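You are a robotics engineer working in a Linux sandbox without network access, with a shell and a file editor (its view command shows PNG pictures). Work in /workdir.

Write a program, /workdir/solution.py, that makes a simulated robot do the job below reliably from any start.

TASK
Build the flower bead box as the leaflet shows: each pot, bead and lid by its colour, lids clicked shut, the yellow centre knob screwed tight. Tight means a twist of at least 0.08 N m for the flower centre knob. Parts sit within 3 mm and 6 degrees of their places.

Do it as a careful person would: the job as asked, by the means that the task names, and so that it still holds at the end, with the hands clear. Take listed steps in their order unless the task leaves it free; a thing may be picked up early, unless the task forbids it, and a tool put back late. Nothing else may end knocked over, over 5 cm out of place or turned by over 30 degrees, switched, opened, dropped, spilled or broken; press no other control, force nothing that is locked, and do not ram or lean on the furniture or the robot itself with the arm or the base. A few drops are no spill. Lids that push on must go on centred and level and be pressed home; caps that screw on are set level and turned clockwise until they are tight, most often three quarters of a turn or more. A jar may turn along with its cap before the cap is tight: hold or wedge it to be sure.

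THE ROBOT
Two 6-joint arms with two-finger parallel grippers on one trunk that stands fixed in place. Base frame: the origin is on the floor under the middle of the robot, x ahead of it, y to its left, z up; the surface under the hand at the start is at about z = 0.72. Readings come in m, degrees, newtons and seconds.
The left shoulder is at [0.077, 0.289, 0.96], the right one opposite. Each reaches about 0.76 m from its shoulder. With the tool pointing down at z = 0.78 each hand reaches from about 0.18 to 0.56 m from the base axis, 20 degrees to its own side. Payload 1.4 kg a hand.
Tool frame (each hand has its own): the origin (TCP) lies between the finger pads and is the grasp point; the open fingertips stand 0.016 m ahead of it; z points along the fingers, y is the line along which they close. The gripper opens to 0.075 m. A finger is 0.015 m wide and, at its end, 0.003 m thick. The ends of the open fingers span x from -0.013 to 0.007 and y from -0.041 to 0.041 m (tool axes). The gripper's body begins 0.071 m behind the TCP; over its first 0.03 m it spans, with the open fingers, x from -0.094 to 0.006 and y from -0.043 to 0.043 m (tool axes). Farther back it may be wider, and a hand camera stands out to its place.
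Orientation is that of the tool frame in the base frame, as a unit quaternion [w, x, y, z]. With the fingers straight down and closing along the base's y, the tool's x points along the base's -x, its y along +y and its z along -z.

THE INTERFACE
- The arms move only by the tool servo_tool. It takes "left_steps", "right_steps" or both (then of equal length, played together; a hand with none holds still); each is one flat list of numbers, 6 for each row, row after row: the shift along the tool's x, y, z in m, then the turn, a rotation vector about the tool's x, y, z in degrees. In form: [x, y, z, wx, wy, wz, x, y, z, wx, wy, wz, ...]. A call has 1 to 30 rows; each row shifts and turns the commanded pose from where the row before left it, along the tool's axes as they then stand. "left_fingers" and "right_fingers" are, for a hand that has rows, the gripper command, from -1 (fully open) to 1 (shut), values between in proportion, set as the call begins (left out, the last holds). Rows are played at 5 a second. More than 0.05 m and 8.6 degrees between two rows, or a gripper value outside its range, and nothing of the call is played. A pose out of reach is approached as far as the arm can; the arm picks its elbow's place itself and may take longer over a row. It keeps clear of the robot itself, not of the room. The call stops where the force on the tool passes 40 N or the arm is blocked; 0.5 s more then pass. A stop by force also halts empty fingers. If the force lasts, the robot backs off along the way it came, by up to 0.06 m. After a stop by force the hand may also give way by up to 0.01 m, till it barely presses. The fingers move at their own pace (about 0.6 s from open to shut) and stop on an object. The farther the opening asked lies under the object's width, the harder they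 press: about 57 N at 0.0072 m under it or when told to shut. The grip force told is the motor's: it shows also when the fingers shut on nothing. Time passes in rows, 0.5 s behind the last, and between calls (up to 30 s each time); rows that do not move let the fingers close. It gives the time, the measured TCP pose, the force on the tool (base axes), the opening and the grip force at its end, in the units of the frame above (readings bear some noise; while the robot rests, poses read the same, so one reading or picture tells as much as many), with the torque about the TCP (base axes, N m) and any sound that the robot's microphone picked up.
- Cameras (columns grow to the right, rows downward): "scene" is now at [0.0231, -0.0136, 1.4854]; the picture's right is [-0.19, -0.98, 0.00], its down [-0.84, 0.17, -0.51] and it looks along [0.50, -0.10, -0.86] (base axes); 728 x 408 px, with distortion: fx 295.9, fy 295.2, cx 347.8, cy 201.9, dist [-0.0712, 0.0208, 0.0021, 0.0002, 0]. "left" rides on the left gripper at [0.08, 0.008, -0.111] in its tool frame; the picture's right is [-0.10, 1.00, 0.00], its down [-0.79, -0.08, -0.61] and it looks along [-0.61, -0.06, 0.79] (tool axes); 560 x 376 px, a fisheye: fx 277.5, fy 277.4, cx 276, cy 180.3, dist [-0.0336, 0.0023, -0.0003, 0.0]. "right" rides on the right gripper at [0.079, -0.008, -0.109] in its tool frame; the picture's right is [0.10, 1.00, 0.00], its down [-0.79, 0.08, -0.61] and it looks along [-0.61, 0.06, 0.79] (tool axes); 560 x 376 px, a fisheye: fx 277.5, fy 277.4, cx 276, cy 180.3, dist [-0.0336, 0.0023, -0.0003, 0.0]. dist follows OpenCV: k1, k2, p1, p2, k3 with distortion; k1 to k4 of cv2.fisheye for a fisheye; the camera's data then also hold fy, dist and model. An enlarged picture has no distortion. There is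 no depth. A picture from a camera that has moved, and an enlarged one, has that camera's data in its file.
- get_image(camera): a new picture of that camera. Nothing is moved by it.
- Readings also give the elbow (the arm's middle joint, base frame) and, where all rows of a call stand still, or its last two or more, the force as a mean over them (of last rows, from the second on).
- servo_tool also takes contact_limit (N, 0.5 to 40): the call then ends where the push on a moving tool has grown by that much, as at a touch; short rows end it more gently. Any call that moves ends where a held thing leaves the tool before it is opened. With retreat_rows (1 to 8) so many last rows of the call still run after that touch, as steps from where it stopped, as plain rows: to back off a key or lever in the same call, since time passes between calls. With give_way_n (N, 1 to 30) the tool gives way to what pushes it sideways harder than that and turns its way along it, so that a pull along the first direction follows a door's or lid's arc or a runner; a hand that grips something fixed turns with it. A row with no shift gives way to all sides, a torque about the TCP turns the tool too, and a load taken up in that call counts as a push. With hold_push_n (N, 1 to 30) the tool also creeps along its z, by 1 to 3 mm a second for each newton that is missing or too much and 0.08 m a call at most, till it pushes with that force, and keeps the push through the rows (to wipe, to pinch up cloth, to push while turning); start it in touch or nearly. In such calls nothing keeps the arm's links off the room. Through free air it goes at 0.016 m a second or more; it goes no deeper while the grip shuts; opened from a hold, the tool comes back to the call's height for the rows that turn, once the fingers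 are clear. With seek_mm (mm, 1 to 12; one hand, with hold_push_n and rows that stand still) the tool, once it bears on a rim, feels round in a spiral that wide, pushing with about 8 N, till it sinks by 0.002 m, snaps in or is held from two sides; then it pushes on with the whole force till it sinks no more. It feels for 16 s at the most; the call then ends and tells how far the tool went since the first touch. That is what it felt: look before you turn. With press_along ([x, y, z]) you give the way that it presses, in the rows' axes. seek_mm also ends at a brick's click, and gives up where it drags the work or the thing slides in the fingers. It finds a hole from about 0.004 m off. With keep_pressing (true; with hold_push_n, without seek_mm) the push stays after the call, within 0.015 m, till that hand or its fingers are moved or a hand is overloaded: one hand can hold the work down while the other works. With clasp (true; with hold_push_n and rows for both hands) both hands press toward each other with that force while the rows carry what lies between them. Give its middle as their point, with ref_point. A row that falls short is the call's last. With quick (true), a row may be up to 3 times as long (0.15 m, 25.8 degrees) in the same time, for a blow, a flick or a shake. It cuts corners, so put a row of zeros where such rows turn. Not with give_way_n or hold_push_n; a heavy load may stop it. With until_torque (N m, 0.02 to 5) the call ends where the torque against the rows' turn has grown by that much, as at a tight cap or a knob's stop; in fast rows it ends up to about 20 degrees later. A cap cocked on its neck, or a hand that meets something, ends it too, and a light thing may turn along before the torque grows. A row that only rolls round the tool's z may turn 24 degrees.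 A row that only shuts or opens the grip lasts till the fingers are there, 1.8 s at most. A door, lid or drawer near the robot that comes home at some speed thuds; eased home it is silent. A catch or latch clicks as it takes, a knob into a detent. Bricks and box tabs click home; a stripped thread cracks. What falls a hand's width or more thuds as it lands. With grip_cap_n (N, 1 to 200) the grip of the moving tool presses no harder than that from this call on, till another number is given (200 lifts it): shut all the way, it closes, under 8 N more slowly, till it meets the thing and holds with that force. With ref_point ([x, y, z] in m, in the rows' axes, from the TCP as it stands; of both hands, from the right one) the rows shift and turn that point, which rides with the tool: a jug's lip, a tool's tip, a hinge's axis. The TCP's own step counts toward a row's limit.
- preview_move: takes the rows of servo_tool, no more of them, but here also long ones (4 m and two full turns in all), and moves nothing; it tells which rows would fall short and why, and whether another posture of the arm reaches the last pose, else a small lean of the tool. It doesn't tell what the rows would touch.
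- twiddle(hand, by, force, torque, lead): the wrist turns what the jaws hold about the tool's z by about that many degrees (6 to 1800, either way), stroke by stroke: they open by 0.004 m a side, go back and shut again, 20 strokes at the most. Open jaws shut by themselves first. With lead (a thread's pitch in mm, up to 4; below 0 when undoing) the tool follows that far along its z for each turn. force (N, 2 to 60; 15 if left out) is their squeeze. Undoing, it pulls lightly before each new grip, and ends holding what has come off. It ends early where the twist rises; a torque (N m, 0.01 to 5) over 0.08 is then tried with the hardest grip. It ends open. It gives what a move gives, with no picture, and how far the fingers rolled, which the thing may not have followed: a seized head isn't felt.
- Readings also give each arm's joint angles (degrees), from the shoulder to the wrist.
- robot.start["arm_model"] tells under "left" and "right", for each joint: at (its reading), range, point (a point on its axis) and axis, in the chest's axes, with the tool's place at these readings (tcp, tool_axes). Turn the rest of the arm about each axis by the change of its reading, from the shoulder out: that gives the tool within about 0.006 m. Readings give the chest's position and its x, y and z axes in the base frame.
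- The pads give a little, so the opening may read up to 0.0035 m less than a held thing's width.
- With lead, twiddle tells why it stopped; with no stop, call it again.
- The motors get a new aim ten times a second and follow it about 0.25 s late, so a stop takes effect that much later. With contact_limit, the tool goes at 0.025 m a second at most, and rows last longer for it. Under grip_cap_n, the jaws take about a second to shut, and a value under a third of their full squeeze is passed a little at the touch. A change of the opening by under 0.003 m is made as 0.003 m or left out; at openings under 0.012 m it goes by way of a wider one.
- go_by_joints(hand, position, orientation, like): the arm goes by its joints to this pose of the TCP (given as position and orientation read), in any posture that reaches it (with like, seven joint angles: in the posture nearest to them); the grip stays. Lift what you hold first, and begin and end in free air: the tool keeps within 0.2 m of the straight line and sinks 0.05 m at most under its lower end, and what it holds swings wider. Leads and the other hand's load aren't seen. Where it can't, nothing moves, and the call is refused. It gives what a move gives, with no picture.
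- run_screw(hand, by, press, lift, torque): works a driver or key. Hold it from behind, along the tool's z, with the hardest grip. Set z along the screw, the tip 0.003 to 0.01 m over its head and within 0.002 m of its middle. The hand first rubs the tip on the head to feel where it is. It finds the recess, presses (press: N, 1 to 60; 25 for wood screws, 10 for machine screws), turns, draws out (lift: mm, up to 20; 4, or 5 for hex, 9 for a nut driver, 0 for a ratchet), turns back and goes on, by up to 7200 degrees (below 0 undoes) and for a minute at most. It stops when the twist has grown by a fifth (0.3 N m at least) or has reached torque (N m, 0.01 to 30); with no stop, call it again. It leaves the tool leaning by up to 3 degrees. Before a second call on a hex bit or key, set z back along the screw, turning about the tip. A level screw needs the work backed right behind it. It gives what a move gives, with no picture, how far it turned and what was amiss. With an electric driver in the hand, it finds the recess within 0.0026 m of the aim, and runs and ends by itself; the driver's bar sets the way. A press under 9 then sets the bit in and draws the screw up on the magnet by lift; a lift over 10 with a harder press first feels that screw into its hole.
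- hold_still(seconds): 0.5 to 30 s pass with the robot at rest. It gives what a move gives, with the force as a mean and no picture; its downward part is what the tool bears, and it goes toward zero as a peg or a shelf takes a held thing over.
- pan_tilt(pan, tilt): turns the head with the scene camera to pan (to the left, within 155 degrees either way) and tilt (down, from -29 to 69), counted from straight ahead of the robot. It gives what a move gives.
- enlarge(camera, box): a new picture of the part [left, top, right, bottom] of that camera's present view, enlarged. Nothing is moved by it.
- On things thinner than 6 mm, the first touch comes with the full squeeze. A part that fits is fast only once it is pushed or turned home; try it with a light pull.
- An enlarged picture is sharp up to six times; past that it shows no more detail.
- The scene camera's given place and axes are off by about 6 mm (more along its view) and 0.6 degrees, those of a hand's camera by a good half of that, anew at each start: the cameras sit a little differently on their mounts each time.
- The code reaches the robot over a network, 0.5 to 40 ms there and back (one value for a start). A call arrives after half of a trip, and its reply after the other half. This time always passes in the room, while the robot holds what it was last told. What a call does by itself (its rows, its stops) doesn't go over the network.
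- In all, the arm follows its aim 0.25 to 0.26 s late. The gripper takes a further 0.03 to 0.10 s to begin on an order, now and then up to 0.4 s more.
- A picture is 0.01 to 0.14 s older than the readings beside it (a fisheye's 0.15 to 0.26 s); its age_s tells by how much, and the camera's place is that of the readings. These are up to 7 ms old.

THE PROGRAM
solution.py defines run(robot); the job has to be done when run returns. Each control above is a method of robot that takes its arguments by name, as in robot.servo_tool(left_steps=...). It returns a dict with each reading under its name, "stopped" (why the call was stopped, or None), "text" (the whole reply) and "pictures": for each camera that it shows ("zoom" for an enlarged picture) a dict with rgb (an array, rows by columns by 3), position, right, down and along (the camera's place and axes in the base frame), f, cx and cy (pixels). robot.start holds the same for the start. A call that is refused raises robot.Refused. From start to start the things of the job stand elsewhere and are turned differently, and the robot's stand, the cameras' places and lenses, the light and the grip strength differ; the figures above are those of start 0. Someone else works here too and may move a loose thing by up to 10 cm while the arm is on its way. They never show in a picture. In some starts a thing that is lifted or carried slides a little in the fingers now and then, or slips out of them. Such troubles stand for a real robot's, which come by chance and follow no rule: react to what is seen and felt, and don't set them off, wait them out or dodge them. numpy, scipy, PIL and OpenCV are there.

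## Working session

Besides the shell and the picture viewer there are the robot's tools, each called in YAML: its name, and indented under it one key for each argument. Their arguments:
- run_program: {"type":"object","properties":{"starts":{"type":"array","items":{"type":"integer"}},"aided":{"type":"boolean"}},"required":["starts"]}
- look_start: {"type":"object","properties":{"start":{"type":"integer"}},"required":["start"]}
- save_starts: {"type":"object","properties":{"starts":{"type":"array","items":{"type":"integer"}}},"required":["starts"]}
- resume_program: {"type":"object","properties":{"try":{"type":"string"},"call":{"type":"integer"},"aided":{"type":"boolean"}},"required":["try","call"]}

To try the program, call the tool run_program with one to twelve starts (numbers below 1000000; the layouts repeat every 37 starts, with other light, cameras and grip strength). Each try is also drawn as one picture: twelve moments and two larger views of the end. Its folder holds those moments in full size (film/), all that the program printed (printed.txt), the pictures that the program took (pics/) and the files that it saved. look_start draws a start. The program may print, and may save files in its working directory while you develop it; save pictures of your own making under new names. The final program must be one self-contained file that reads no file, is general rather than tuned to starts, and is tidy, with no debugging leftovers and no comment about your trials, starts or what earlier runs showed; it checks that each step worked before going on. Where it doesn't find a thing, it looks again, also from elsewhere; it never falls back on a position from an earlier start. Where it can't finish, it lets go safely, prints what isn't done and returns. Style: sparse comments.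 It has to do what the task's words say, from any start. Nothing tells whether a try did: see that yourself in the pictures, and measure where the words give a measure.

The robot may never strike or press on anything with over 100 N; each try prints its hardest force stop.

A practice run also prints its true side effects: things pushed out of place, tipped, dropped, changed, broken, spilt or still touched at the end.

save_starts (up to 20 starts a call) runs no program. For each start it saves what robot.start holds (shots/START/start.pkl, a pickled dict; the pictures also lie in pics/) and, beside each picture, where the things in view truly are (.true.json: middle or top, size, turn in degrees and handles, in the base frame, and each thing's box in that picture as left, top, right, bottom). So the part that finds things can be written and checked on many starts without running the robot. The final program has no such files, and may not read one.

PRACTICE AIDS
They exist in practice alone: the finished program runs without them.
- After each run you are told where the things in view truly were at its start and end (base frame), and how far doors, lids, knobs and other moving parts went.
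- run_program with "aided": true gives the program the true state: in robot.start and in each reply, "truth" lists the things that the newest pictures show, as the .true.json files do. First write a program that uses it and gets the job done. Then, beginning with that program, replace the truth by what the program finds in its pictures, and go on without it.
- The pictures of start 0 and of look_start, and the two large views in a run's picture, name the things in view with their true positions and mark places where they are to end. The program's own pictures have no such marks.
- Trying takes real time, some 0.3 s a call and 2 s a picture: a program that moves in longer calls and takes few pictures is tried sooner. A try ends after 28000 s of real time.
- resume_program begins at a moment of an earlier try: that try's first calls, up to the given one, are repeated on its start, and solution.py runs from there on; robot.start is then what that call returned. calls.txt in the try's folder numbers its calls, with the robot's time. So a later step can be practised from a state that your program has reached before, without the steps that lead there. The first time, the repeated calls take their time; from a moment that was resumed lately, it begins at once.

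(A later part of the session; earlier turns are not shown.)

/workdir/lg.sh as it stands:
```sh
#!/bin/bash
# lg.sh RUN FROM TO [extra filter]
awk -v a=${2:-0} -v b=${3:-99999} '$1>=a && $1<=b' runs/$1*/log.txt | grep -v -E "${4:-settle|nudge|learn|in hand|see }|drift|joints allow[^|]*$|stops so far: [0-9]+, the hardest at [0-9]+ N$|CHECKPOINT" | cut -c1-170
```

run_program:
  starts: [309,310,311,312]
  aided: true

```text
start 309: the program ran to its end; ended at 2206 s after 1405 calls; force stops 0; side effects: none; picture: runs/037_start309/film.png
truly, at the start (base frame, m): flower box foot middle [0.576, -0.08, 0.751], turned -90.0 degrees; round bead middle [0.352, 0.095, 0.728], turned -142.0 degrees; petal pot middle [0.5, 0.203, 0.738], turned -120.0 degrees; petal pot middle [0.585, 0.246, 0.738], turned -50.0 degrees; round bead middle [0.479, -0.242, 0.734], turned 20.0 degrees; round bead middle [0.485, -0.195, 0.734], turned -90.0 degrees; petal pot middle [0.589, 0.162, 0.738], turned -105.0 degrees; petal pot middle [0.589, 0.073, 0.738], turned -70.0 degrees; round bead middle [0.403, 0.072, 0.728], turned -80.0 degrees; petal pot middle [0.499, 0.289, 0.738], turned -80.0 degrees; round bead middle [0.313, 0.092, 0.728], turned 9.0 degrees; petal lid middle [0.499, -0.307, 0.738], turned -75.0 degrees; petal lid middle [0.585, -0.402, 0.738], turned -94.0 degrees; petal lid middle [0.574, -0.219, 0.738], turned 5.0 degrees; petal lid middle [0.59, -0.323, 0.738], turned -65.0 degrees; petal lid middle [0.499, -0.388, 0.738], turned -110.0 degrees
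truly, at the end (base frame, m): flower box foot middle [0.328, -0.038, 0.745], turned -162.0 degrees; round bead middle [0.235, -0.156, 0.728], turned 137.0 degrees; petal pot middle [0.284, -0.063, 0.743], turned 125.0 degrees; petal pot middle [0.38, -0.033, 0.743], turned -90.0 degrees; round bead middle [0.279, -0.067, 0.743], turned 60.0 degrees; round bead middle [0.279, 0.002, 0.743], turned 26.0 degrees; petal pot middle [0.343, -0.082, 0.743], turned -161.0 degrees; petal pot middle [0.343, 0.018, 0.743], turned -18.0 degrees; round bead middle [0.345, 0.023, 0.743], turned -131.0 degrees; petal pot middle [0.284, -0.001, 0.743], turned 54.0 degrees; round bead middle [0.339, -0.076, 0.744], turned -13.0 degrees; petal lid middle [0.343, -0.082, 0.761], turned -161.0 degrees; petal lid middle [0.284, -0.063, 0.761], turned 125.0 degrees; petal lid middle [0.562, -0.364, 0.738], turned -8.0 degrees; petal lid middle [0.276, 0.101, 0.73], turned 114.0 degrees; petal lid middle [0.279, -0.127, 0.73], turned 32.0 degrees
the red bead: no way to bring the red bead
the red bead: the red bead is not to be found
the red bead: the red bead is not to be found
SKIP the red bead
the purple bead: no way to bring the purple bead
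the purple bead: no way to bring the purple bead
the purple bead: no way to bring the purple bead
SKIP the purple bead
the purple lid: the purple lid is not where it was
the purple lid: the purple lid is not where it was
the purple lid: the purple lid is not where it was
SKIP the purple lid
the blue lid: no way to bring the blue lid
the blue lid: the blue lid is not where it was
the blue lid: the blue lid is not where it was
SKIP the blue lid
the teal lid: no way to bring the teal lid
the teal lid: no way to bring the teal lid
the teal lid: no way to bring the teal lid
SKIP the teal lid
end

start 310: the program ran to its end; ended at 3580 s after 2158 calls; force stops 0; side effects: none; picture: runs/037_start310/film.png
truly, at the start (base frame, m): flower box foot middle [0.526, -0.03, 0.751], turned -90.0 degrees; round bead middle [0.319, 0.154, 0.728], turned 111.0 degrees; petal pot middle [0.44, 0.253, 0.738], turned -117.0 degrees; petal pot middle [0.535, 0.296, 0.738], turned -50.0 degrees; round bead middle [0.477, -0.19, 0.734], turned -79.0 degrees; round bead middle [0.372, -0.118, 0.728], turned -168.0 degrees; petal pot middle [0.546, 0.219, 0.738], turned 97.0 degrees; petal pot middle [0.533, 0.1, 0.738], turned -96.0 degrees; round bead middle [0.435, 0.085, 0.734], turned -90.0 degrees; petal pot middle [0.494, 0.389, 0.738], turned 12.0 degrees; round bead middle [0.34, 0.101, 0.728], turned 66.0 degrees; petal lid middle [0.449, -0.257, 0.738], turned -75.0 degrees; petal lid middle [0.535, -0.362, 0.738], turned -125.0 degrees; petal lid middle [0.539, -0.184, 0.738], turned -100.0 degrees; petal lid middle [0.54, -0.273, 0.738], turned -65.0 degrees; petal lid middle [0.449, -0.338, 0.738], turned -110.0 degrees
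truly, at the end (base frame, m): flower box foot middle [0.298, 0.021, 0.745], turned -129.0 degrees; round bead middle [0.305, -0.02, 0.74], turned -36.0 degrees; petal pot middle [0.274, -0.025, 0.744], turned 161.0 degrees; petal pot middle [0.338, 0.054, 0.743], turned -57.0 degrees; round bead middle [0.34, -0.012, 0.743], turned 172.0 degrees; round bead middle [0.227, 0.02, 0.754], turned 64.0 degrees; petal pot middle [0.335, -0.009, 0.743], turned -128.0 degrees; petal pot middle [0.279, 0.076, 0.743], turned 15.0 degrees; round bead middle [0.277, 0.082, 0.743], turned -17.0 degrees; petal pot middle [0.24, 0.028, 0.743], turned 87.0 degrees; round bead middle [0.343, 0.058, 0.743], turned 14.0 degrees; petal lid middle [0.516, -0.185, 0.736], turned -115.0 degrees; petal lid middle [0.379, 0.017, 0.737], turned -108.0 degrees; petal lid middle [0.313, 0.0, 0.764], turned 159.0 degrees; petal lid middle [0.525, -0.257, 0.745], turned -74.0 degrees; petal lid middle [0.539, -0.291, 0.738], turned -90.0 degrees
the red pot: the red pot is not where it was
the red bead: the red bead is not to be found
the red bead: the red bead is not to be found
the red bead: the red bead is not to be found
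SKIP the red bead
the blue bead: the blue bead does not come within reach
the teal bead: the teal bead is not to be found
the teal bead: the teal bead is not to be found
the teal bead: the teal bead is not to be found
SKIP the teal bead
the orange bead: the orange bead is not where it was
the orange bead: the orange bead is not to be found
SKIP the orange bead
the red lid: no way to bring the red lid
the red lid: no way to bring the red lid
the red lid: no way to bring the red lid
SKIP the red lid
the purple lid: no way to bring the purple lid
the purple lid: no way to bring the purple lid
the purple lid: no way to bring the purple lid
SKIP the purple lid
the blue lid: no way to bring the blue lid
the blue lid: no way to bring the blue lid
the blue lid: the fingers did not close on the blue lid
SKIP the blue lid
the teal lid: no way to bring the teal lid
the teal lid: no way to bring the teal lid
the teal lid: the teal lid is not where it was
SKIP the teal lid
the orange lid: the orange lid is not where it was
the orange lid: the orange lid is not to be found
the orange lid: the orange lid is not where it was
the orange lid: no way to bring the orange lid
SKIP the orange lid
the knob: stopped in row 9 (right hand): the held thing left the tool; the commanded pose is now the measured one
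the knob: stopped in row 14 (left hand): the held thing left the tool; the commanded pose is now the measured one
the knob: the foot is not where it was
SKIP the knob
end

start 311: the program ran to its end; ended at 2205 s after 1444 calls; force stops 0; side effects: none; picture: runs/037_start311/film.png
truly, at the start (base frame, m): flower box foot middle [0.526, 0.02, 0.751], turned -90.0 degrees; round bead middle [0.344, 0.227, 0.728], turned -69.0 degrees; petal pot middle [0.44, 0.288, 0.738], turned -169.0 degrees; petal pot middle [0.528, 0.348, 0.738], turned 112.0 degrees; round bead middle [0.433, -0.106, 0.734], turned 167.0 degrees; round bead middle [0.36, -0.066, 0.729], turned 107.0 degrees; petal pot middle [0.528, 0.261, 0.738], turned 42.0 degrees; petal pot middle [0.539, 0.173, 0.738], turned -70.0 degrees; round bead middle [0.394, 0.118, 0.729], turned 148.0 degrees; petal pot middle [0.511, 0.436, 0.738], turned 136.0 degrees; round bead middle [0.364, 0.287, 0.728], turned -30.0 degrees; petal lid middle [0.449, -0.207, 0.738], turned -75.0 degrees; petal lid middle [0.535, -0.312, 0.738], turned -125.0 degrees; petal lid middle [0.539, -0.134, 0.738], turned -100.0 degrees; petal lid middle [0.54, -0.223, 0.738], turned -65.0 degrees; petal lid middle [0.449, -0.288, 0.738], turned -110.0 degrees
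truly, at the end (base frame, m): flower box foot middle [0.311, 0.001, 0.745], turned -160.0 degrees; round bead middle [0.344, 0.227, 0.728], turned -69.0 degrees; petal pot middle [0.267, -0.025, 0.743], turned 128.0 degrees; petal pot middle [0.362, 0.008, 0.743], turned -88.0 degrees; round bead middle [0.316, -0.043, 0.739], turned -177.0 degrees; round bead middle [0.261, 0.041, 0.743], turned 36.0 degrees; petal pot middle [0.541, 0.331, 0.738], turned 51.0 degrees; petal pot middle [0.324, 0.058, 0.743], turned -16.0 degrees; round bead middle [0.326, 0.063, 0.743], turned 97.0 degrees; petal pot middle [0.266, 0.037, 0.743], turned 56.0 degrees; round bead middle [0.368, 0.008, 0.743], turned 57.0 degrees; petal lid middle [0.449, -0.207, 0.738], turned -75.0 degrees; petal lid middle [0.412, -0.47, 0.73], turned 72.0 degrees; petal lid middle [0.266, 0.037, 0.761], turned 56.0 degrees; petal lid middle [0.456, -0.228, 0.745], turned -36.0 degrees; petal lid middle [0.381, -0.042, 0.738], turned -110.0 degrees
finding the parts: the foot has moved
the red pot: no way to bring the red pot
the red pot: no clear way for the left arm
the red pot: no clear way for the left arm
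SKIP the red pot
the orange bead: the orange bead is not where it was
the orange bead: the orange bead is not where it was
the orange bead: the orange bead is not where it was
SKIP the orange bead
the purple lid: no way to bring the purple lid
the purple lid: no way to bring the purple lid
the purple lid: the purple lid is not where it was
SKIP the purple lid
the blue lid: no way to bring the blue lid
the blue lid: no way to bring the blue lid
the blue lid: no way to bring the blue lid
SKIP the blue lid
the orange lid: the fingers did not close on the orange lid
the orange lid: no way to bring the orange lid
the orange lid: the orange lid is not where it was
SKIP the orange lid
end

start 312: the program ran to its end; ended at 2482 s after 1653 calls; force stops 0; side effects: none; picture: runs/037_start312/film.png
truly, at the start (base frame, m): flower box foot middle [0.357, 0.077, 0.751], turned 84.0 degrees; round bead middle [0.363, 0.261, 0.734], turned -102.0 degrees; petal pot middle [0.4, 0.353, 0.738], turned -120.0 degrees; petal pot middle [0.49, 0.385, 0.738], turned 75.0 degrees; round bead middle [0.295, -0.153, 0.728], turned 82.0 degrees; round bead middle [0.302, -0.07, 0.728], turned 70.0 degrees; petal pot middle [0.489, 0.312, 0.738], turned -105.0 degrees; petal pot middle [0.489, 0.223, 0.738], turned -70.0 degrees; round bead middle [0.36, 0.202, 0.734], turned -75.0 degrees; petal pot middle [0.4, 0.48, 0.738], turned 59.0 degrees; round bead middle [0.313, 0.283, 0.728], turned 15.0 degrees; petal lid middle [0.399, -0.157, 0.738], turned -75.0 degrees; petal lid middle [0.485, -0.262, 0.738], turned -125.0 degrees; petal lid middle [0.489, -0.084, 0.738], turned -100.0 degrees; petal lid middle [0.49, -0.173, 0.738], turned -65.0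 degrees; petal lid middle [0.399, -0.238, 0.738], turned -110.0 degrees
truly, at the end (base frame, m): flower box foot middle [0.419, 0.01, 0.751], turned 126.0 degrees; round bead middle [0.374, -0.021, 0.749], turned 111.0 degrees; petal pot middle [0.38, 0.044, 0.749], turned 53.0 degrees; petal pot middle [0.439, -0.038, 0.749], turned -162.0 degrees; round bead middle [0.411, 0.269, 0.734], turned -25.0 degrees; round bead middle [0.375, 0.047, 0.749], turned 57.0 degrees; petal pot middle [0.38, -0.018, 0.749], turned 126.0 degrees; petal pot middle [0.476, 0.012, 0.749], turned -89.0 degrees; round bead middle [0.482, 0.012, 0.749], turned -24.0 degrees; petal pot middle [0.44, 0.063, 0.749], turned -18.0 degrees; round bead middle [0.441, -0.044, 0.749], turned -13.0 degrees; petal lid middle [0.39, -0.095, 0.736], turned 70.0 degrees; petal lid middle [0.38, 0.044, 0.767], turned 53.0 degrees; petal lid middle [0.382, 0.088, 0.749], turned 104.0 degrees; petal lid middle [0.437, 0.02, 0.778], turned -65.0 degrees; petal lid middle [0.495, -0.195, 0.736], turned -113.0 degrees
the teal bead: the teal bead is not to be found
the teal bead: the teal bead is not to be found
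the teal bead: the teal bead is not to be found
SKIP the teal bead
the orange bead: the orange bead does not go in
the orange bead: the orange bead does not go in
the orange bead: the orange bead does not go in
SKIP the orange bead
the red lid: the fingers did not close on the red lid
the red lid: the red lid is not where it was
the red lid: the fingers did not close on the red lid
SKIP the red lid
the purple lid: no way to bring the purple lid
the purple lid: no way to bring the purple lid
the purple lid: no way to bring the purple lid
SKIP the purple lid
the blue lid: no way to bring the blue lid
the blue lid: no way to bring the blue lid
the blue lid: no way to bring the blue lid
SKIP the blue lid
the teal lid: no way to bring the teal lid
the teal lid: no way to bring the teal lid
the teal lid: the fingers did not close on the teal lid
SKIP the teal lid
the knob: no clear way for the right arm
the knob: no clear way for the right arm
the knob: no clear way for the right arm
SKIP the knob
end
```

```bash
cd /workdir; for s in 309 310 311 312; do echo == $s; grep -E "DROP|TRUTH|TROUBLE|STEP.*real" runs/037_start$s/log.txt | awk '/DROP/{print; n=0; next} /TRUTH/{if(n++==0)print}' | cut -c1-230; done; for s in 309 310 311 312; do tail -n 3 runs/037_start$s/log.txt | head -1; grep STEP runs/037_start$s/log.txt | tail -1; done
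```

```text
== 309
208 DROP red pot [ 0.3279 -0.0143  0.72  ]
223 TRUTH []
309 DROP purple pot [0.4327 0.0894 0.7282]
323 TRUTH [(' pot', [0.438, 0.106, 0.736], 9)]
400 DROP blue pot [ 0.3421 -0.0818  0.721 ]
416 TRUTH []
499 DROP teal pot [ 0.287  -0.0687  0.7221]
515 TRUTH []
596 DROP orange pot [ 0.3203 -0.0971  0.72  ]
613 TRUTH []
701 DROP red bead [ 0.2946 -0.0972  0.72  ]
717 TRUTH []
895 DROP purple bead [ 0.345  -0.0757  0.72  ]
913 TRUTH [('bead', [0.337, -0.081, 0.754], 57)]
953 DROP blue bead [ 0.3529 -0.029   0.72  ]
970 TRUTH [('bead', [0.46, 0.014, 0.735], 90), ('bead', [0.337, -0.081, 0.754], 57)]
1194 DROP orange bead [0.3695 0.0547 0.7204]
1210 TRUTH [('bead', [0.561, 0.066, 0.734], 180), ('bead', [0.347, 0.027, 0.743], 180), ('bead', [0.338, -0.081, 0.754], 57)]
1296 DROP red lid [ 0.3191 -0.0199  0.7216]
1309 TRUTH [('bead', [0.281, -0.064, 0.743], 180), ('bead', [0.347, 0.027, 0.743], 180), ('bead', [0.338, -0.08, 0.754], 57), (' lid', [0.323, -0.049, 0.772], 27)]
1393 DROP purple lid [ 0.3207 -0.0771  0.7495]
1406 TRUTH [('bead', [0.281, -0.064, 0.743], 180), ('bead', [0.347, 0.027, 0.743], 180), ('bead', [0.341, -0.073, 0.744], 59), (' lid', [0.285, -0.139, 0.73], 156)]
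1546 DROP blue lid [0.3191 0.0744 0.72  ]
1559 TRUTH [('bead', [0.281, -0.064, 0.743], 180), ('bead', [0.347, 0.027, 0.743], 180), ('bead', [0.341, -0.073, 0.744], 59), (' lid', [0.276, 0.099, 0.73], 143), (' lid', [0.285, -0.139, 0.73], 156)]
1710 DROP teal lid [ 0.5728 -0.3852  0.726 ]
1721 TRUTH [('bead', [0.281, -0.064, 0.743], 180), ('bead', [0.347, 0.027, 0.743], 180), ('bead', [0.341, -0.073, 0.744], 59), (' lid', [0.566, -0.361, 0.742], 11), (' lid', [0.276, 0.101, 0.73], 143), (' lid', [0.285, -0.139, 0.7
1792 DROP orange lid [ 0.2941 -0.154   0.7651]
1803 TRUTH [('bead', [0.281, -0.064, 0.743], 180), ('bead', [0.347, 0.027, 0.743], 180), ('bead', [0.341, -0.073, 0.744], 59), (' lid', [0.276, 0.101, 0.73], 143), (' lid', [0.279, -0.127, 0.73], 156)]
== 310
256 TRUTH [('bead', [0.372, -0.118, 0.728], 180)]
279 DROP red pot [0.3132 0.0121 0.72  ]
293 TRUTH [('bead', [0.372, -0.118, 0.728], 180)]
364 DROP purple pot [ 0.317  -0.0394  0.7204]
380 TRUTH [('bead', [0.372, -0.118, 0.728], 180)]
474 DROP blue pot [ 0.3463 -0.045   0.7212]
489 TRUTH [('bead', [0.372, -0.118, 0.728], 180)]
568 DROP teal pot [0.4481 0.2448 0.7255]
581 TRUTH [('bead', [0.372, -0.118, 0.728], 180), (' pot', [0.468, 0.28, 0.753], 40)]
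709 DROP orange pot [ 0.3448 -0.0186  0.7206]
723 TRUTH [('bead', [0.372, -0.118, 0.728], 180)]
788 DROP red bead [ 0.3205 -0.0015  0.7215]
804 TRUTH [('bead', [0.348, 0.032, 0.74], 118), ('bead', [0.372, -0.118, 0.728], 180)]
1050 DROP purple bead [ 0.3901 -0.0105  0.72  ]
1066 TRUTH [('bead', [0.348, 0.032, 0.74], 118), ('bead', [0.372, -0.118, 0.728], 180), ('bead', [0.497, 0.11, 0.735], 90)]
1204 DROP blue bead [0.3307 0.0653 0.7211]
1220 TRUTH [('bead', [0.348, 0.032, 0.74], 118), ('bead', [0.372, -0.118, 0.728], 180), ('bead', [0.341, 0.12, 0.729], 59), ('bead', [0.264, 0.039, 0.743], 180)]
1636 DROP teal bead [ 0.3145 -0.0304  0.7207]
1650 TRUTH [('bead', [0.348, 0.032, 0.74], 118), ('bead', [0.339, -0.056, 0.755], 129), ('bead', [0.264, -0.03, 0.743], 180), ('bead', [0.264, 0.039, 0.743], 180)]
1899 DROP orange bead [0.3023 0.0814 0.72  ]
1914 TRUTH [('bead', [0.348, 0.032, 0.74], 118), ('bead', [0.339, -0.056, 0.755], 129), ('bead', [0.264, -0.03, 0.743], 180), ('bead', [0.264, 0.039, 0.743], 180)]
1989 DROP orange lid [0.3634 0.0689 0.72  ]
2002 TRUTH [('bead', [0.348, 0.032, 0.74], 118), ('bead', [0.339, -0.056, 0.755], 129), ('bead', [0.264, -0.03, 0.743], 180), ('bead', [0.264, 0.039, 0.743], 180), (' lid', [0.381, 0.051, 0.742], 60)]
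2102 DROP red lid [ 0.5107 -0.1624  0.7259]
2115 TRUTH [('bead', [0.348, 0.032, 0.74], 118), ('bead', [0.339, -0.056, 0.755], 129), ('bead', [0.264, -0.03, 0.743], 180), ('bead', [0.264, 0.039, 0.743], 180), (' lid', [0.499, -0.184, 0.743], 13), (' lid', [0.381, 0.051, 0.74
2171 DROP purple lid [ 0.514  -0.2583  0.7261]
2182 TRUTH [('bead', [0.348, 0.032, 0.74], 118), ('bead', [0.339, -0.056, 0.755], 129), ('bead', [0.264, -0.03, 0.743], 180), ('bead', [0.264, 0.039, 0.743], 180), (' lid', [0.499, -0.184, 0.743], 13), (' lid', [0.381, 0.051, 0.74
2281 DROP blue lid [ 0.5269 -0.2292  0.726 ]
2293 TRUTH [('bead', [0.348, 0.032, 0.74], 118), ('bead', [0.339, -0.056, 0.755], 129), ('bead', [0.264, -0.03, 0.743], 180), ('bead', [0.264, 0.039, 0.743], 180), (' lid', [0.499, -0.184, 0.743], 13), (' lid', [0.381, 0.051, 0.74
2416 DROP teal lid [0.3007 0.0544 0.72  ]
2429 TRUTH [('bead', [0.348, 0.032, 0.74], 118), ('bead', [0.339, -0.056, 0.755], 129), ('bead', [0.264, -0.03, 0.743], 180), ('bead', [0.264, 0.039, 0.743], 180), (' lid', [0.516, -0.185, 0.736], 156), (' lid', [0.381, 0.051, 0.7
2840 DROP yellow knob [ 0.3516 -0.0779  0.7373]
2855 TRUTH [('bead', [0.348, 0.031, 0.74], 118), ('bead', [0.339, -0.056, 0.755], 132), ('bead', [0.264, -0.03, 0.743], 180), ('bead', [0.264, 0.039, 0.743], 180), (' lid', [0.516, -0.185, 0.736], 156), (' lid', [0.382, 0.051, 0.7
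== 311
42 TRUTH [('bead', [0.36, -0.066, 0.729], 90), ('bead', [0.394, 0.118, 0.729], 59)]
294 DROP red pot [0.5469 0.3638 0.7258]
307 TRUTH [('bead', [0.361, -0.141, 0.729], 90), (' pot', [0.557, 0.333, 0.754], 42), ('bead', [0.394, 0.118, 0.729], 59)]
355 DROP purple pot [0.356  0.2637 0.7282]
369 TRUTH [(' pot', [0.392, 0.287, 0.743], 16), ('bead', [0.361, -0.141, 0.729], 90), ('bead', [0.394, 0.118, 0.729], 59)]
473 DROP blue pot [0.5499 0.3281 0.726 ]
487 TRUTH [('bead', [0.361, -0.141, 0.729], 90), (' pot', [0.538, 0.297, 0.749], 66), ('bead', [0.394, 0.118, 0.729], 59)]
602 DROP teal pot [0.2818 0.1036 0.7205]
616 TRUTH [('bead', [0.361, -0.141, 0.729], 90), ('bead', [0.394, 0.118, 0.729], 59)]
682 DROP orange pot [0.3407 0.2312 0.7282]
696 TRUTH [(' pot', [0.365, 0.268, 0.741], 20), ('bead', [0.361, -0.141, 0.729], 90), ('bead', [0.394, 0.118, 0.729], 59)]
775 DROP purple bead [0.2864 0.0922 0.7213]
788 TRUTH [('bead', [0.361, -0.141, 0.729], 90), ('bead', [0.394, 0.118, 0.729], 59)]
869 DROP blue bead [0.3047 0.0707 0.7205]
886 TRUTH [('bead', [0.361, -0.141, 0.729], 90), ('bead', [0.38, 0.199, 0.729], 90)]
1004 DROP teal bead [0.3639 0.065  0.7206]
1018 TRUTH [('bead', [0.497, 0.099, 0.735], 90)]
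1155 DROP orange bead [ 0.2863 -0.0344  0.721 ]
1173 TRUTH []
1345 DROP purple lid [ 0.351  -0.0117  0.72  ]
1358 TRUTH [(' lid', [0.381, -0.04, 0.738], 13)]
1440 DROP blue lid [ 0.4398 -0.2244  0.7262]
1451 TRUTH [(' lid', [0.452, -0.227, 0.747], 35), (' lid', [0.381, -0.04, 0.738], 13)]
1538 DROP teal lid [ 0.4433 -0.1834  0.7289]
1549 TRUTH [(' lid', [0.452, -0.227, 0.747], 35), (' lid', [0.381, -0.04, 0.738], 13)]
1666 DROP orange lid [ 0.4208 -0.4553  0.7266]
1678 TRUTH [(' lid', [0.434, -0.439, 0.743], 53), (' lid', [0.456, -0.229, 0.745], 44), (' lid', [0.381, -0.04, 0.738], 13)]
1820 DROP yellow knob [ 0.4448 -0.4286  0.7342]
1836 TRUTH [(' lid', [0.412, -0.47, 0.73], 143), (' lid', [0.456, -0.228, 0.745], 44), (' lid', [0.381, -0.04, 0.738], 13)]
== 312
267 DROP red pot [0.3662 0.2816 0.7342]
280 TRUTH [(' pot', [0.361, 0.291, 0.745], 23)]
347 DROP purple pot [0.4233 0.3309 0.7261]
361 TRUTH [(' pot', [0.444, 0.363, 0.748], 46)]
507 DROP blue pot [0.3453 0.2849 0.7282]
520 TRUTH [(' pot', [0.34, 0.275, 0.741], 37)]
620 DROP teal pot [0.3336 0.2026 0.7342]
633 TRUTH [(' pot', [0.328, 0.233, 0.735], 6)]
752 DROP red bead [0.3808 0.0635 0.7275]
766 TRUTH []
846 DROP purple bead [0.3428 0.0632 0.7247]
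861 TRUTH []
936 DROP blue bead [0.3682 0.0701 0.7251]
950 TRUTH []
1018 DROP teal bead [0.4057 0.0704 0.7275]
1036 TRUTH []
1281 DROP orange bead [ 0.4415 -0.0461  0.726 ]
1295 TRUTH [('bead', [0.26, -0.181, 0.729], 90)]
1768 DROP red lid [ 0.4088 -0.0259  0.726 ]
1782 TRUTH [(' lid', [0.387, -0.095, 0.736], 143)]
1940 DROP purple lid [ 0.4838 -0.148   0.726 ]
1952 TRUTH [(' lid', [0.39, -0.095, 0.736], 143), (' lid', [0.449, -0.17, 0.743], 13)]
2021 DROP blue lid [0.4412 0.0512 0.726 ]
2035 TRUTH [(' lid', [0.39, -0.095, 0.736], 143), (' lid', [0.437, 0.02, 0.778], 18), (' lid', [0.495, -0.195, 0.736], 143)]
2105 DROP teal lid [0.3921 0.105  0.726 ]
2117 TRUTH [(' lid', [0.39, -0.095, 0.736], 143), (' lid', [0.364, 0.086, 0.752], 67), (' lid', [0.437, 0.02, 0.778], 19), (' lid', [0.495, -0.195, 0.736], 143)]
2246 DROP orange lid [0.3834 0.0772 0.726 ]
2260 TRUTH [(' lid', [0.39, -0.095, 0.736], 143), (' lid', [0.38, 0.048, 0.773], 11), (' lid', [0.383, 0.087, 0.749], 70), (' lid', [0.437, 0.02, 0.778], 18), (' lid', [0.495, -0.195, 0.736], 143)]
2393 DROP yellow knob [ 0.43   -0.0788  0.734 ]
2407 TRUTH [(' lid', [0.39, -0.095, 0.736], 143), (' lid', [0.382, 0.088, 0.749], 71), (' lid', [0.437, 0.02, 0.778], 17), (' lid', [0.495, -0.195, 0.736], 143)]
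2195   see fitted yellow knob p417 q 0.877 [333.9 -34.1 760.5] yaw -41.7 tilt 0.6
1857 STEP the knob real 3010 cpu 329
3570     drift [ 0.28 -0.01  0.01]
3407 STEP the knob real 6098 cpu 666
2193   see fitted yellow knob p437 q 0.837 [305.6  -6.6 761.1] yaw -59.9 tilt 0.3
1836 STEP the knob real 3071 cpu 380
2407 STEP the knob real 4396 cpu 491
2407 STEP the knob real 4396 cpu 491
```

```bash
cd /workdir && ./lg.sh 037_start309 1710 1790 'teal lid|TROUBLE|route' | cut -c1-150 | head -24; echo; ./lg.sh 037_start310 2102 2150 'red lid|TROUBLE|route' | cut -c1-150| head -14; echo; ./lg.sh 037_start311 1345 1420 'purple lid|TROUBLE|route' | cut -c1-150| head -24; echo; ./lg.sh 037_start312 1940 2100 'purple lid|blue lid|TROUBLE|route' | grep -v "tilt 0\.[0-9]$" | cut -c1-150| head -30
```

```text
1721   foot at [ 0.3334 -0.0287  0.7219] -72.471 0.904
1721   see purple lid p360 q 0.699 [ 296.4 -143.6  719.9] yaw -43.3 tilt 0.0
1721   see purple lid p361 q 0.854 [ 296.2 -143.7  720. ] yaw -51.4 tilt 0.0
1721   see blue lid p361 q 0.592 [284.  109.6 720.1] yaw 36.7 tilt 0.0
1721   see blue lid p362 q 0.709 [287.4 110.9 719.9] yaw 41.4 tilt 0.0
1721   see orange lid p363 q 0.854 [ 597.3 -404.7  726.1] yaw -3.6 tilt 0.0
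1721   see yellow knob p363 q 0.835 [ 551.8 -505.5  726.3] yaw 4.0 tilt 0.1
1721   see sought blue lid p361 q 0.835 [277.7 108.2 746.1] yaw 32.1 tilt 32.3
1721 TRUTH [('bead', [0.281, -0.064, 0.743], 180), ('bead', [0.347, 0.027, 0.743], 180), ('bead', [0.341, -0.073, 0.744], 59), (' lid', [0.566, -0.361
1721   foot at [ 0.3335 -0.0287  0.7218] -72.479 0.906
1721   see purple lid p366 q 0.718 [ 296.3 -143.8  719.9] yaw -43.6 tilt 0.0
1721   see purple lid p367 q 0.796 [ 296.3 -143.7  719.9] yaw -44.2 tilt 0.0
1721   see blue lid p367 q 0.602 [282.5 108.3 719.8] yaw 33.1 tilt 0.0
1721   see blue lid p368 q 0.709 [287.3 111.3 720. ] yaw 42.2 tilt 0.0
1721   see orange lid p369 q 0.835 [ 597.4 -404.7  726. ] yaw -2.3 tilt 0.0
1721   see yellow knob p369 q 0.85 [ 551.8 -505.4  726.2] yaw 12.1 tilt 0.1
1721   see sought purple lid p366 q 0.9 [ 289.1 -137.4  738.6] yaw 42.9 tilt 52.2
1721   see sought blue lid p367 q 0.864 [279.6 108.9 741.1] yaw 32.7 tilt 30.9
1721 TRUTH [('bead', [0.281, -0.064, 0.743], 180), ('bead', [0.347, 0.027, 0.743], 180), ('bead', [0.341, -0.073, 0.744], 59), (' lid', [0.566, -0.361
1721   foot at [ 0.3334 -0.0287  0.7219] -72.48 0.905
1721   see purple lid p372 q 0.728 [ 296.3 -143.7  720. ] yaw -43.3 tilt 0.0
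1721   see purple lid p373 q 0.786 [ 296.3 -143.5  719.9] yaw -43.9 tilt 0.0
1721   see blue lid p373 q 0.65 [287.  111.4 720. ] yaw 42.9 tilt 0.0
1721   see blue lid p374 q 0.65 [287.2 111.2 720. ] yaw 19.0 tilt 0.0

2115   foot at [ 0.2988 -0.0014  0.7214] 72.514 0.926
2115   see purple lid p399 q 0.981 [ 444.7 -347.7  726.1] yaw -17.9 tilt 0.0
2115   see yellow knob p399 q 0.828 [ 428.7 -448.1  726.2] yaw 0.7 tilt 0.1
2115   see purple lid p402 q 0.981 [ 444.5 -347.7  726.2] yaw -19.0 tilt 0.0
2115   see blue lid p402 q 0.971 [ 533.1 -276.3  726.2] yaw 25.5 tilt 0.1
2115   see teal lid p402 q 0.864 [ 532.6 -191.   726. ] yaw -0.5 tilt 0.1
2115   see yellow knob p402 q 0.828 [ 428.6 -448.   726.3] yaw 0.8 tilt 0.2
2115   see teal lid p403 q 0.845 [ 532.5 -191.   726. ] yaw 11.2 tilt 0.0
2115   see sought orange lid p400 q 0.854 [365.3  -0.6 745. ] yaw 2.1 tilt 47.8
2115 TRUTH [('bead', [0.348, 0.032, 0.74], 118), ('bead', [0.339, -0.056, 0.755], 129), ('bead', [0.264, -0.03, 0.743], 180), ('bead', [0.264, 0.039, 
2115   foot at [ 0.2988 -0.0015  0.7213] 72.506 0.93
2115   see purple lid p405 q 0.981 [ 444.7 -347.7  726.1] yaw -18.1 tilt 0.0
2115   see yellow knob p405 q 0.819 [ 428.7 -448.1  726.2] yaw 4.9 tilt 0.1
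2115   see purple lid p408 q 0.981 [ 444.5 -347.7  726.2] yaw -18.9 tilt 0.0

1358   foot at [0.3054 0.0005 0.7216] -70.497 0.908
1358   see red pot p305 q 0.531 [ 445.  -209.8  725.9] yaw 54.2 tilt 0.0
1358   see red lid p305 q 1.0 [ 452.6 -217.3  726.2] yaw 15.2 tilt 0.1
1358   see yellow knob p305 q 0.848 [ 432.4 -423.3  726.6] yaw 22.7 tilt 0.1
1358   see red pot p306 q 0.505 [ 445.6 -210.8  726. ] yaw 52.8 tilt 0.0
1358   see red lid p306 q 0.99 [ 452.4 -217.3  726.3] yaw 14.8 tilt 0.1
1358   see red pot p308 q 0.547 [ 444.9 -210.2  726. ] yaw 54.7 tilt 0.0
1358   see red lid p308 q 0.99 [ 452.2 -217.3  726.3] yaw 15.0 tilt 0.1
1358   see blue lid p308 q 0.981 [ 543.3 -233.1  726.2] yaw 25.1 tilt 0.1
1358   see teal lid p308 q 0.981 [ 543.  -147.2  726.4] yaw -9.5 tilt 0.1
1358   see orange lid p308 q 0.961 [ 537.6 -328.9  726.3] yaw -35.0 tilt 0.1
1358   see yellow knob p308 q 0.805 [ 432.1 -423.1  726.7] yaw 18.5 tilt 0.1
1358   see teal lid p309 q 0.981 [ 543.2 -147.1  726.2] yaw -10.1 tilt 0.1
1358   see red pot p310 q 1.0 [533.6 324.2 726. ] yaw 141.0 tilt 0.1
1358 TRUTH [(' lid', [0.381, -0.04, 0.738], 13)]
1358   foot at [0.3054 0.0005 0.7215] -70.499 0.904
1358   see red pot p311 q 0.527 [ 443.4 -212.7  725.5] yaw 14.0 tilt 0.1
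1358   see red lid p311 q 1.0 [ 452.6 -217.3  726.2] yaw 15.3 tilt 0.1
1358   see yellow knob p311 q 0.848 [ 432.3 -423.3  726.6] yaw 22.8 tilt 0.1
1358   see red pot p312 q 0.553 [ 443.2 -212.6  725.6] yaw 13.8 tilt 0.1
1358   see red lid p312 q 0.99 [ 452.4 -217.3  726.3] yaw 14.8 tilt 0.1
1358   see red pot p314 q 0.532 [ 442.9 -212.6  725.7] yaw 13.6 tilt 0.1
1358   see red lid p314 q 0.99 [ 452.1 -217.3  726.4] yaw 14.8 tilt 0.1
1358   see blue lid p314 q 0.961 [ 543.4 -233.1  726.2] yaw 25.1 tilt 0.1

1952   foot at [0.4308 0.0135 0.7258] -144.121 0.93
1952   see sought red lid p366 q 0.903 [ 398.  -100.4  746.2] yaw -33.9 tilt 38.6
1952 TRUTH [(' lid', [0.39, -0.095, 0.736], 143), (' lid', [0.449, -0.17, 0.743], 13)]
1952   foot at [0.4308 0.0135 0.7257] -144.122 0.926
1952   see sought red lid p372 q 0.864 [ 397.1 -100.2  747.9] yaw -33.8 tilt 38.6
1952 TRUTH [(' lid', [0.39, -0.095, 0.736], 143), (' lid', [0.449, -0.17, 0.743], 13)]
1952   foot at [0.4308 0.0135 0.7257] -144.114 0.93
1952   see sought red lid p378 q 0.903 [ 401.3 -101.1  739.9] yaw -33.8 tilt 38.0
1952 TRUTH [(' lid', [0.39, -0.095, 0.736], 143), (' lid', [0.449, -0.17, 0.743], 13)]
1952   foot at [0.4308 0.0135 0.7257] -144.122 0.934
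1952   see sought red lid p384 q 0.857 [ 389.5 -101.   764.4] yaw -32.9 tilt 64.6
1952 TRUTH [(' lid', [0.39, -0.095, 0.736], 143), (' lid', [0.449, -0.17, 0.743], 13)]
1994   learn right 14 [ 0.8  0.2  0.4  1.6  1.9  2.1 18.6 -0.9  0.  -0.1 -0.2  0.1] last [ 0.   0.  -1.3 -0.1 -2.1  0. ]
2009     settle [ 2.7  1.1 -2.6  0.3 -0.4  0.4]
2011     settle [-1.2  0.6 -6.2  0.2  0.4  0.1]
2012     nudge [ 0.    0.87  0.   -0.47 -0.28 -0.13] [ 0.01  0.79  0.01 -0.6  -0.27 -0.22] [0.02 0.04]
2012     settle [-0.8 -0.2 -0.6 -0.1  0.2 -0.1]
2012     settle [-1.3 -0.4 -4.6 -0.1  0.2 -1.2]
2014     nudge [ 0.    0.62  0.   -0.44  0.08  1.32] [ 0.02  0.59  0.01 -0.48  0.15  1.22] [0.03 0.05]
2014     settle [-0.3 -0.  -0.2  0.1 -0.4 -0.1]
2017   in hand moved along -0.857 across 0.582 [ 0.1 -0.  -0.3] trust 1.7 gap 13.6
2035   foot at [0.4309 0.0135 0.7257] -144.113 0.885
2035   see sought red lid p394 q 0.922 [ 396.3 -100.1  749.3] yaw -33.5 tilt 37.7
2035 TRUTH [(' lid', [0.39, -0.095, 0.736], 143), (' lid', [0.437, 0.02, 0.778], 18), (' lid', [0.495, -0.195, 0.736], 143)]
2035   foot at [0.4308 0.0135 0.7257] -144.14 0.878
2035   see sought red lid p400 q 0.845 [ 401.6 -101.2  739.2] yaw -33.5 tilt 37.7
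2035 TRUTH [(' lid', [0.39, -0.095, 0.736], 143), (' lid', [0.437, 0.02, 0.778], 18), (' lid', [0.495, -0.195, 0.736], 143)]
2035   foot at [0.4309 0.0135 0.7257] -144.115 0.876
2035   see sought red lid p406 q 0.835 [404.6 -96.4 735.6] yaw -31.5 tilt 35.3
2035 TRUTH [(' lid', [0.39, -0.095, 0.736], 143), (' lid', [0.437, 0.02, 0.778], 18), (' lid', [0.495, -0.195, 0.736], 143)]
```

```bash
cd /workdir; ls; wc -l src/*.py; cp final_034.py solution.py; ls runs | tail -20
```

```text
bias.py
bias2.py
build.py
cal.py
cal_008_start1.pkl
cal_008_start18.pkl
dbg.py
dev
drv1.py
drv10.py
drv11.py
drv2.py
drv3.py
drv4.py
drv5.py
drv6.py
drv7.py
drv8.py
drv9.py
drv_r.py
ed.py
final_032.py
final_034.py
fr.py
fr2.py
fr3.py
fr4.py
geo.py
geo2.py
geo3.py
lg.sh
lib.py
m.png
m1.png
m2.png
m3.png
mont.py
nud.pkl
pics
pl1.py
plot.py
rect.py
runs
shots
solution.py
src
src_021
src_023
src_025
src_028
src_030
src_032
src_033
src_034
start0
stats.py
summ.py
summ2.py
sunk.pkl
t1.py
t10.py
t11.py
t12.py
t13.py
t14.py
t15.py
t16.py
t17.py
t18.py
t19.py
t2.py
t20.py
t21.py
t22.out
t22.py
t23.py
t24.py
t25.py
t25a.out
t25b.out
t26.py
t27.py
t28.py
t3.py
t4.py
t5.py
t6.py
t7.py
t8.py
t9.py
tau.py
tau2.py
vw.py
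  125 src/10_geom.py
  123 src/20_shapes.py
  210 src/30_picture.py
  324 src/40_arm.py
  229 src/50_scene.py
  169 src/60_plan.py
  293 src/70_job.py
  329 src/80_steps.py
 1802 total
034_start34
034_start35
034_start36
035_start296
035_start297
035_start298
035_start299
035_start300
035_start301
035_start302
035_start303
035_start304
035_start306
035_start307
035_start308
036_start303
037_start309
037_start310
037_start311
037_start312
```

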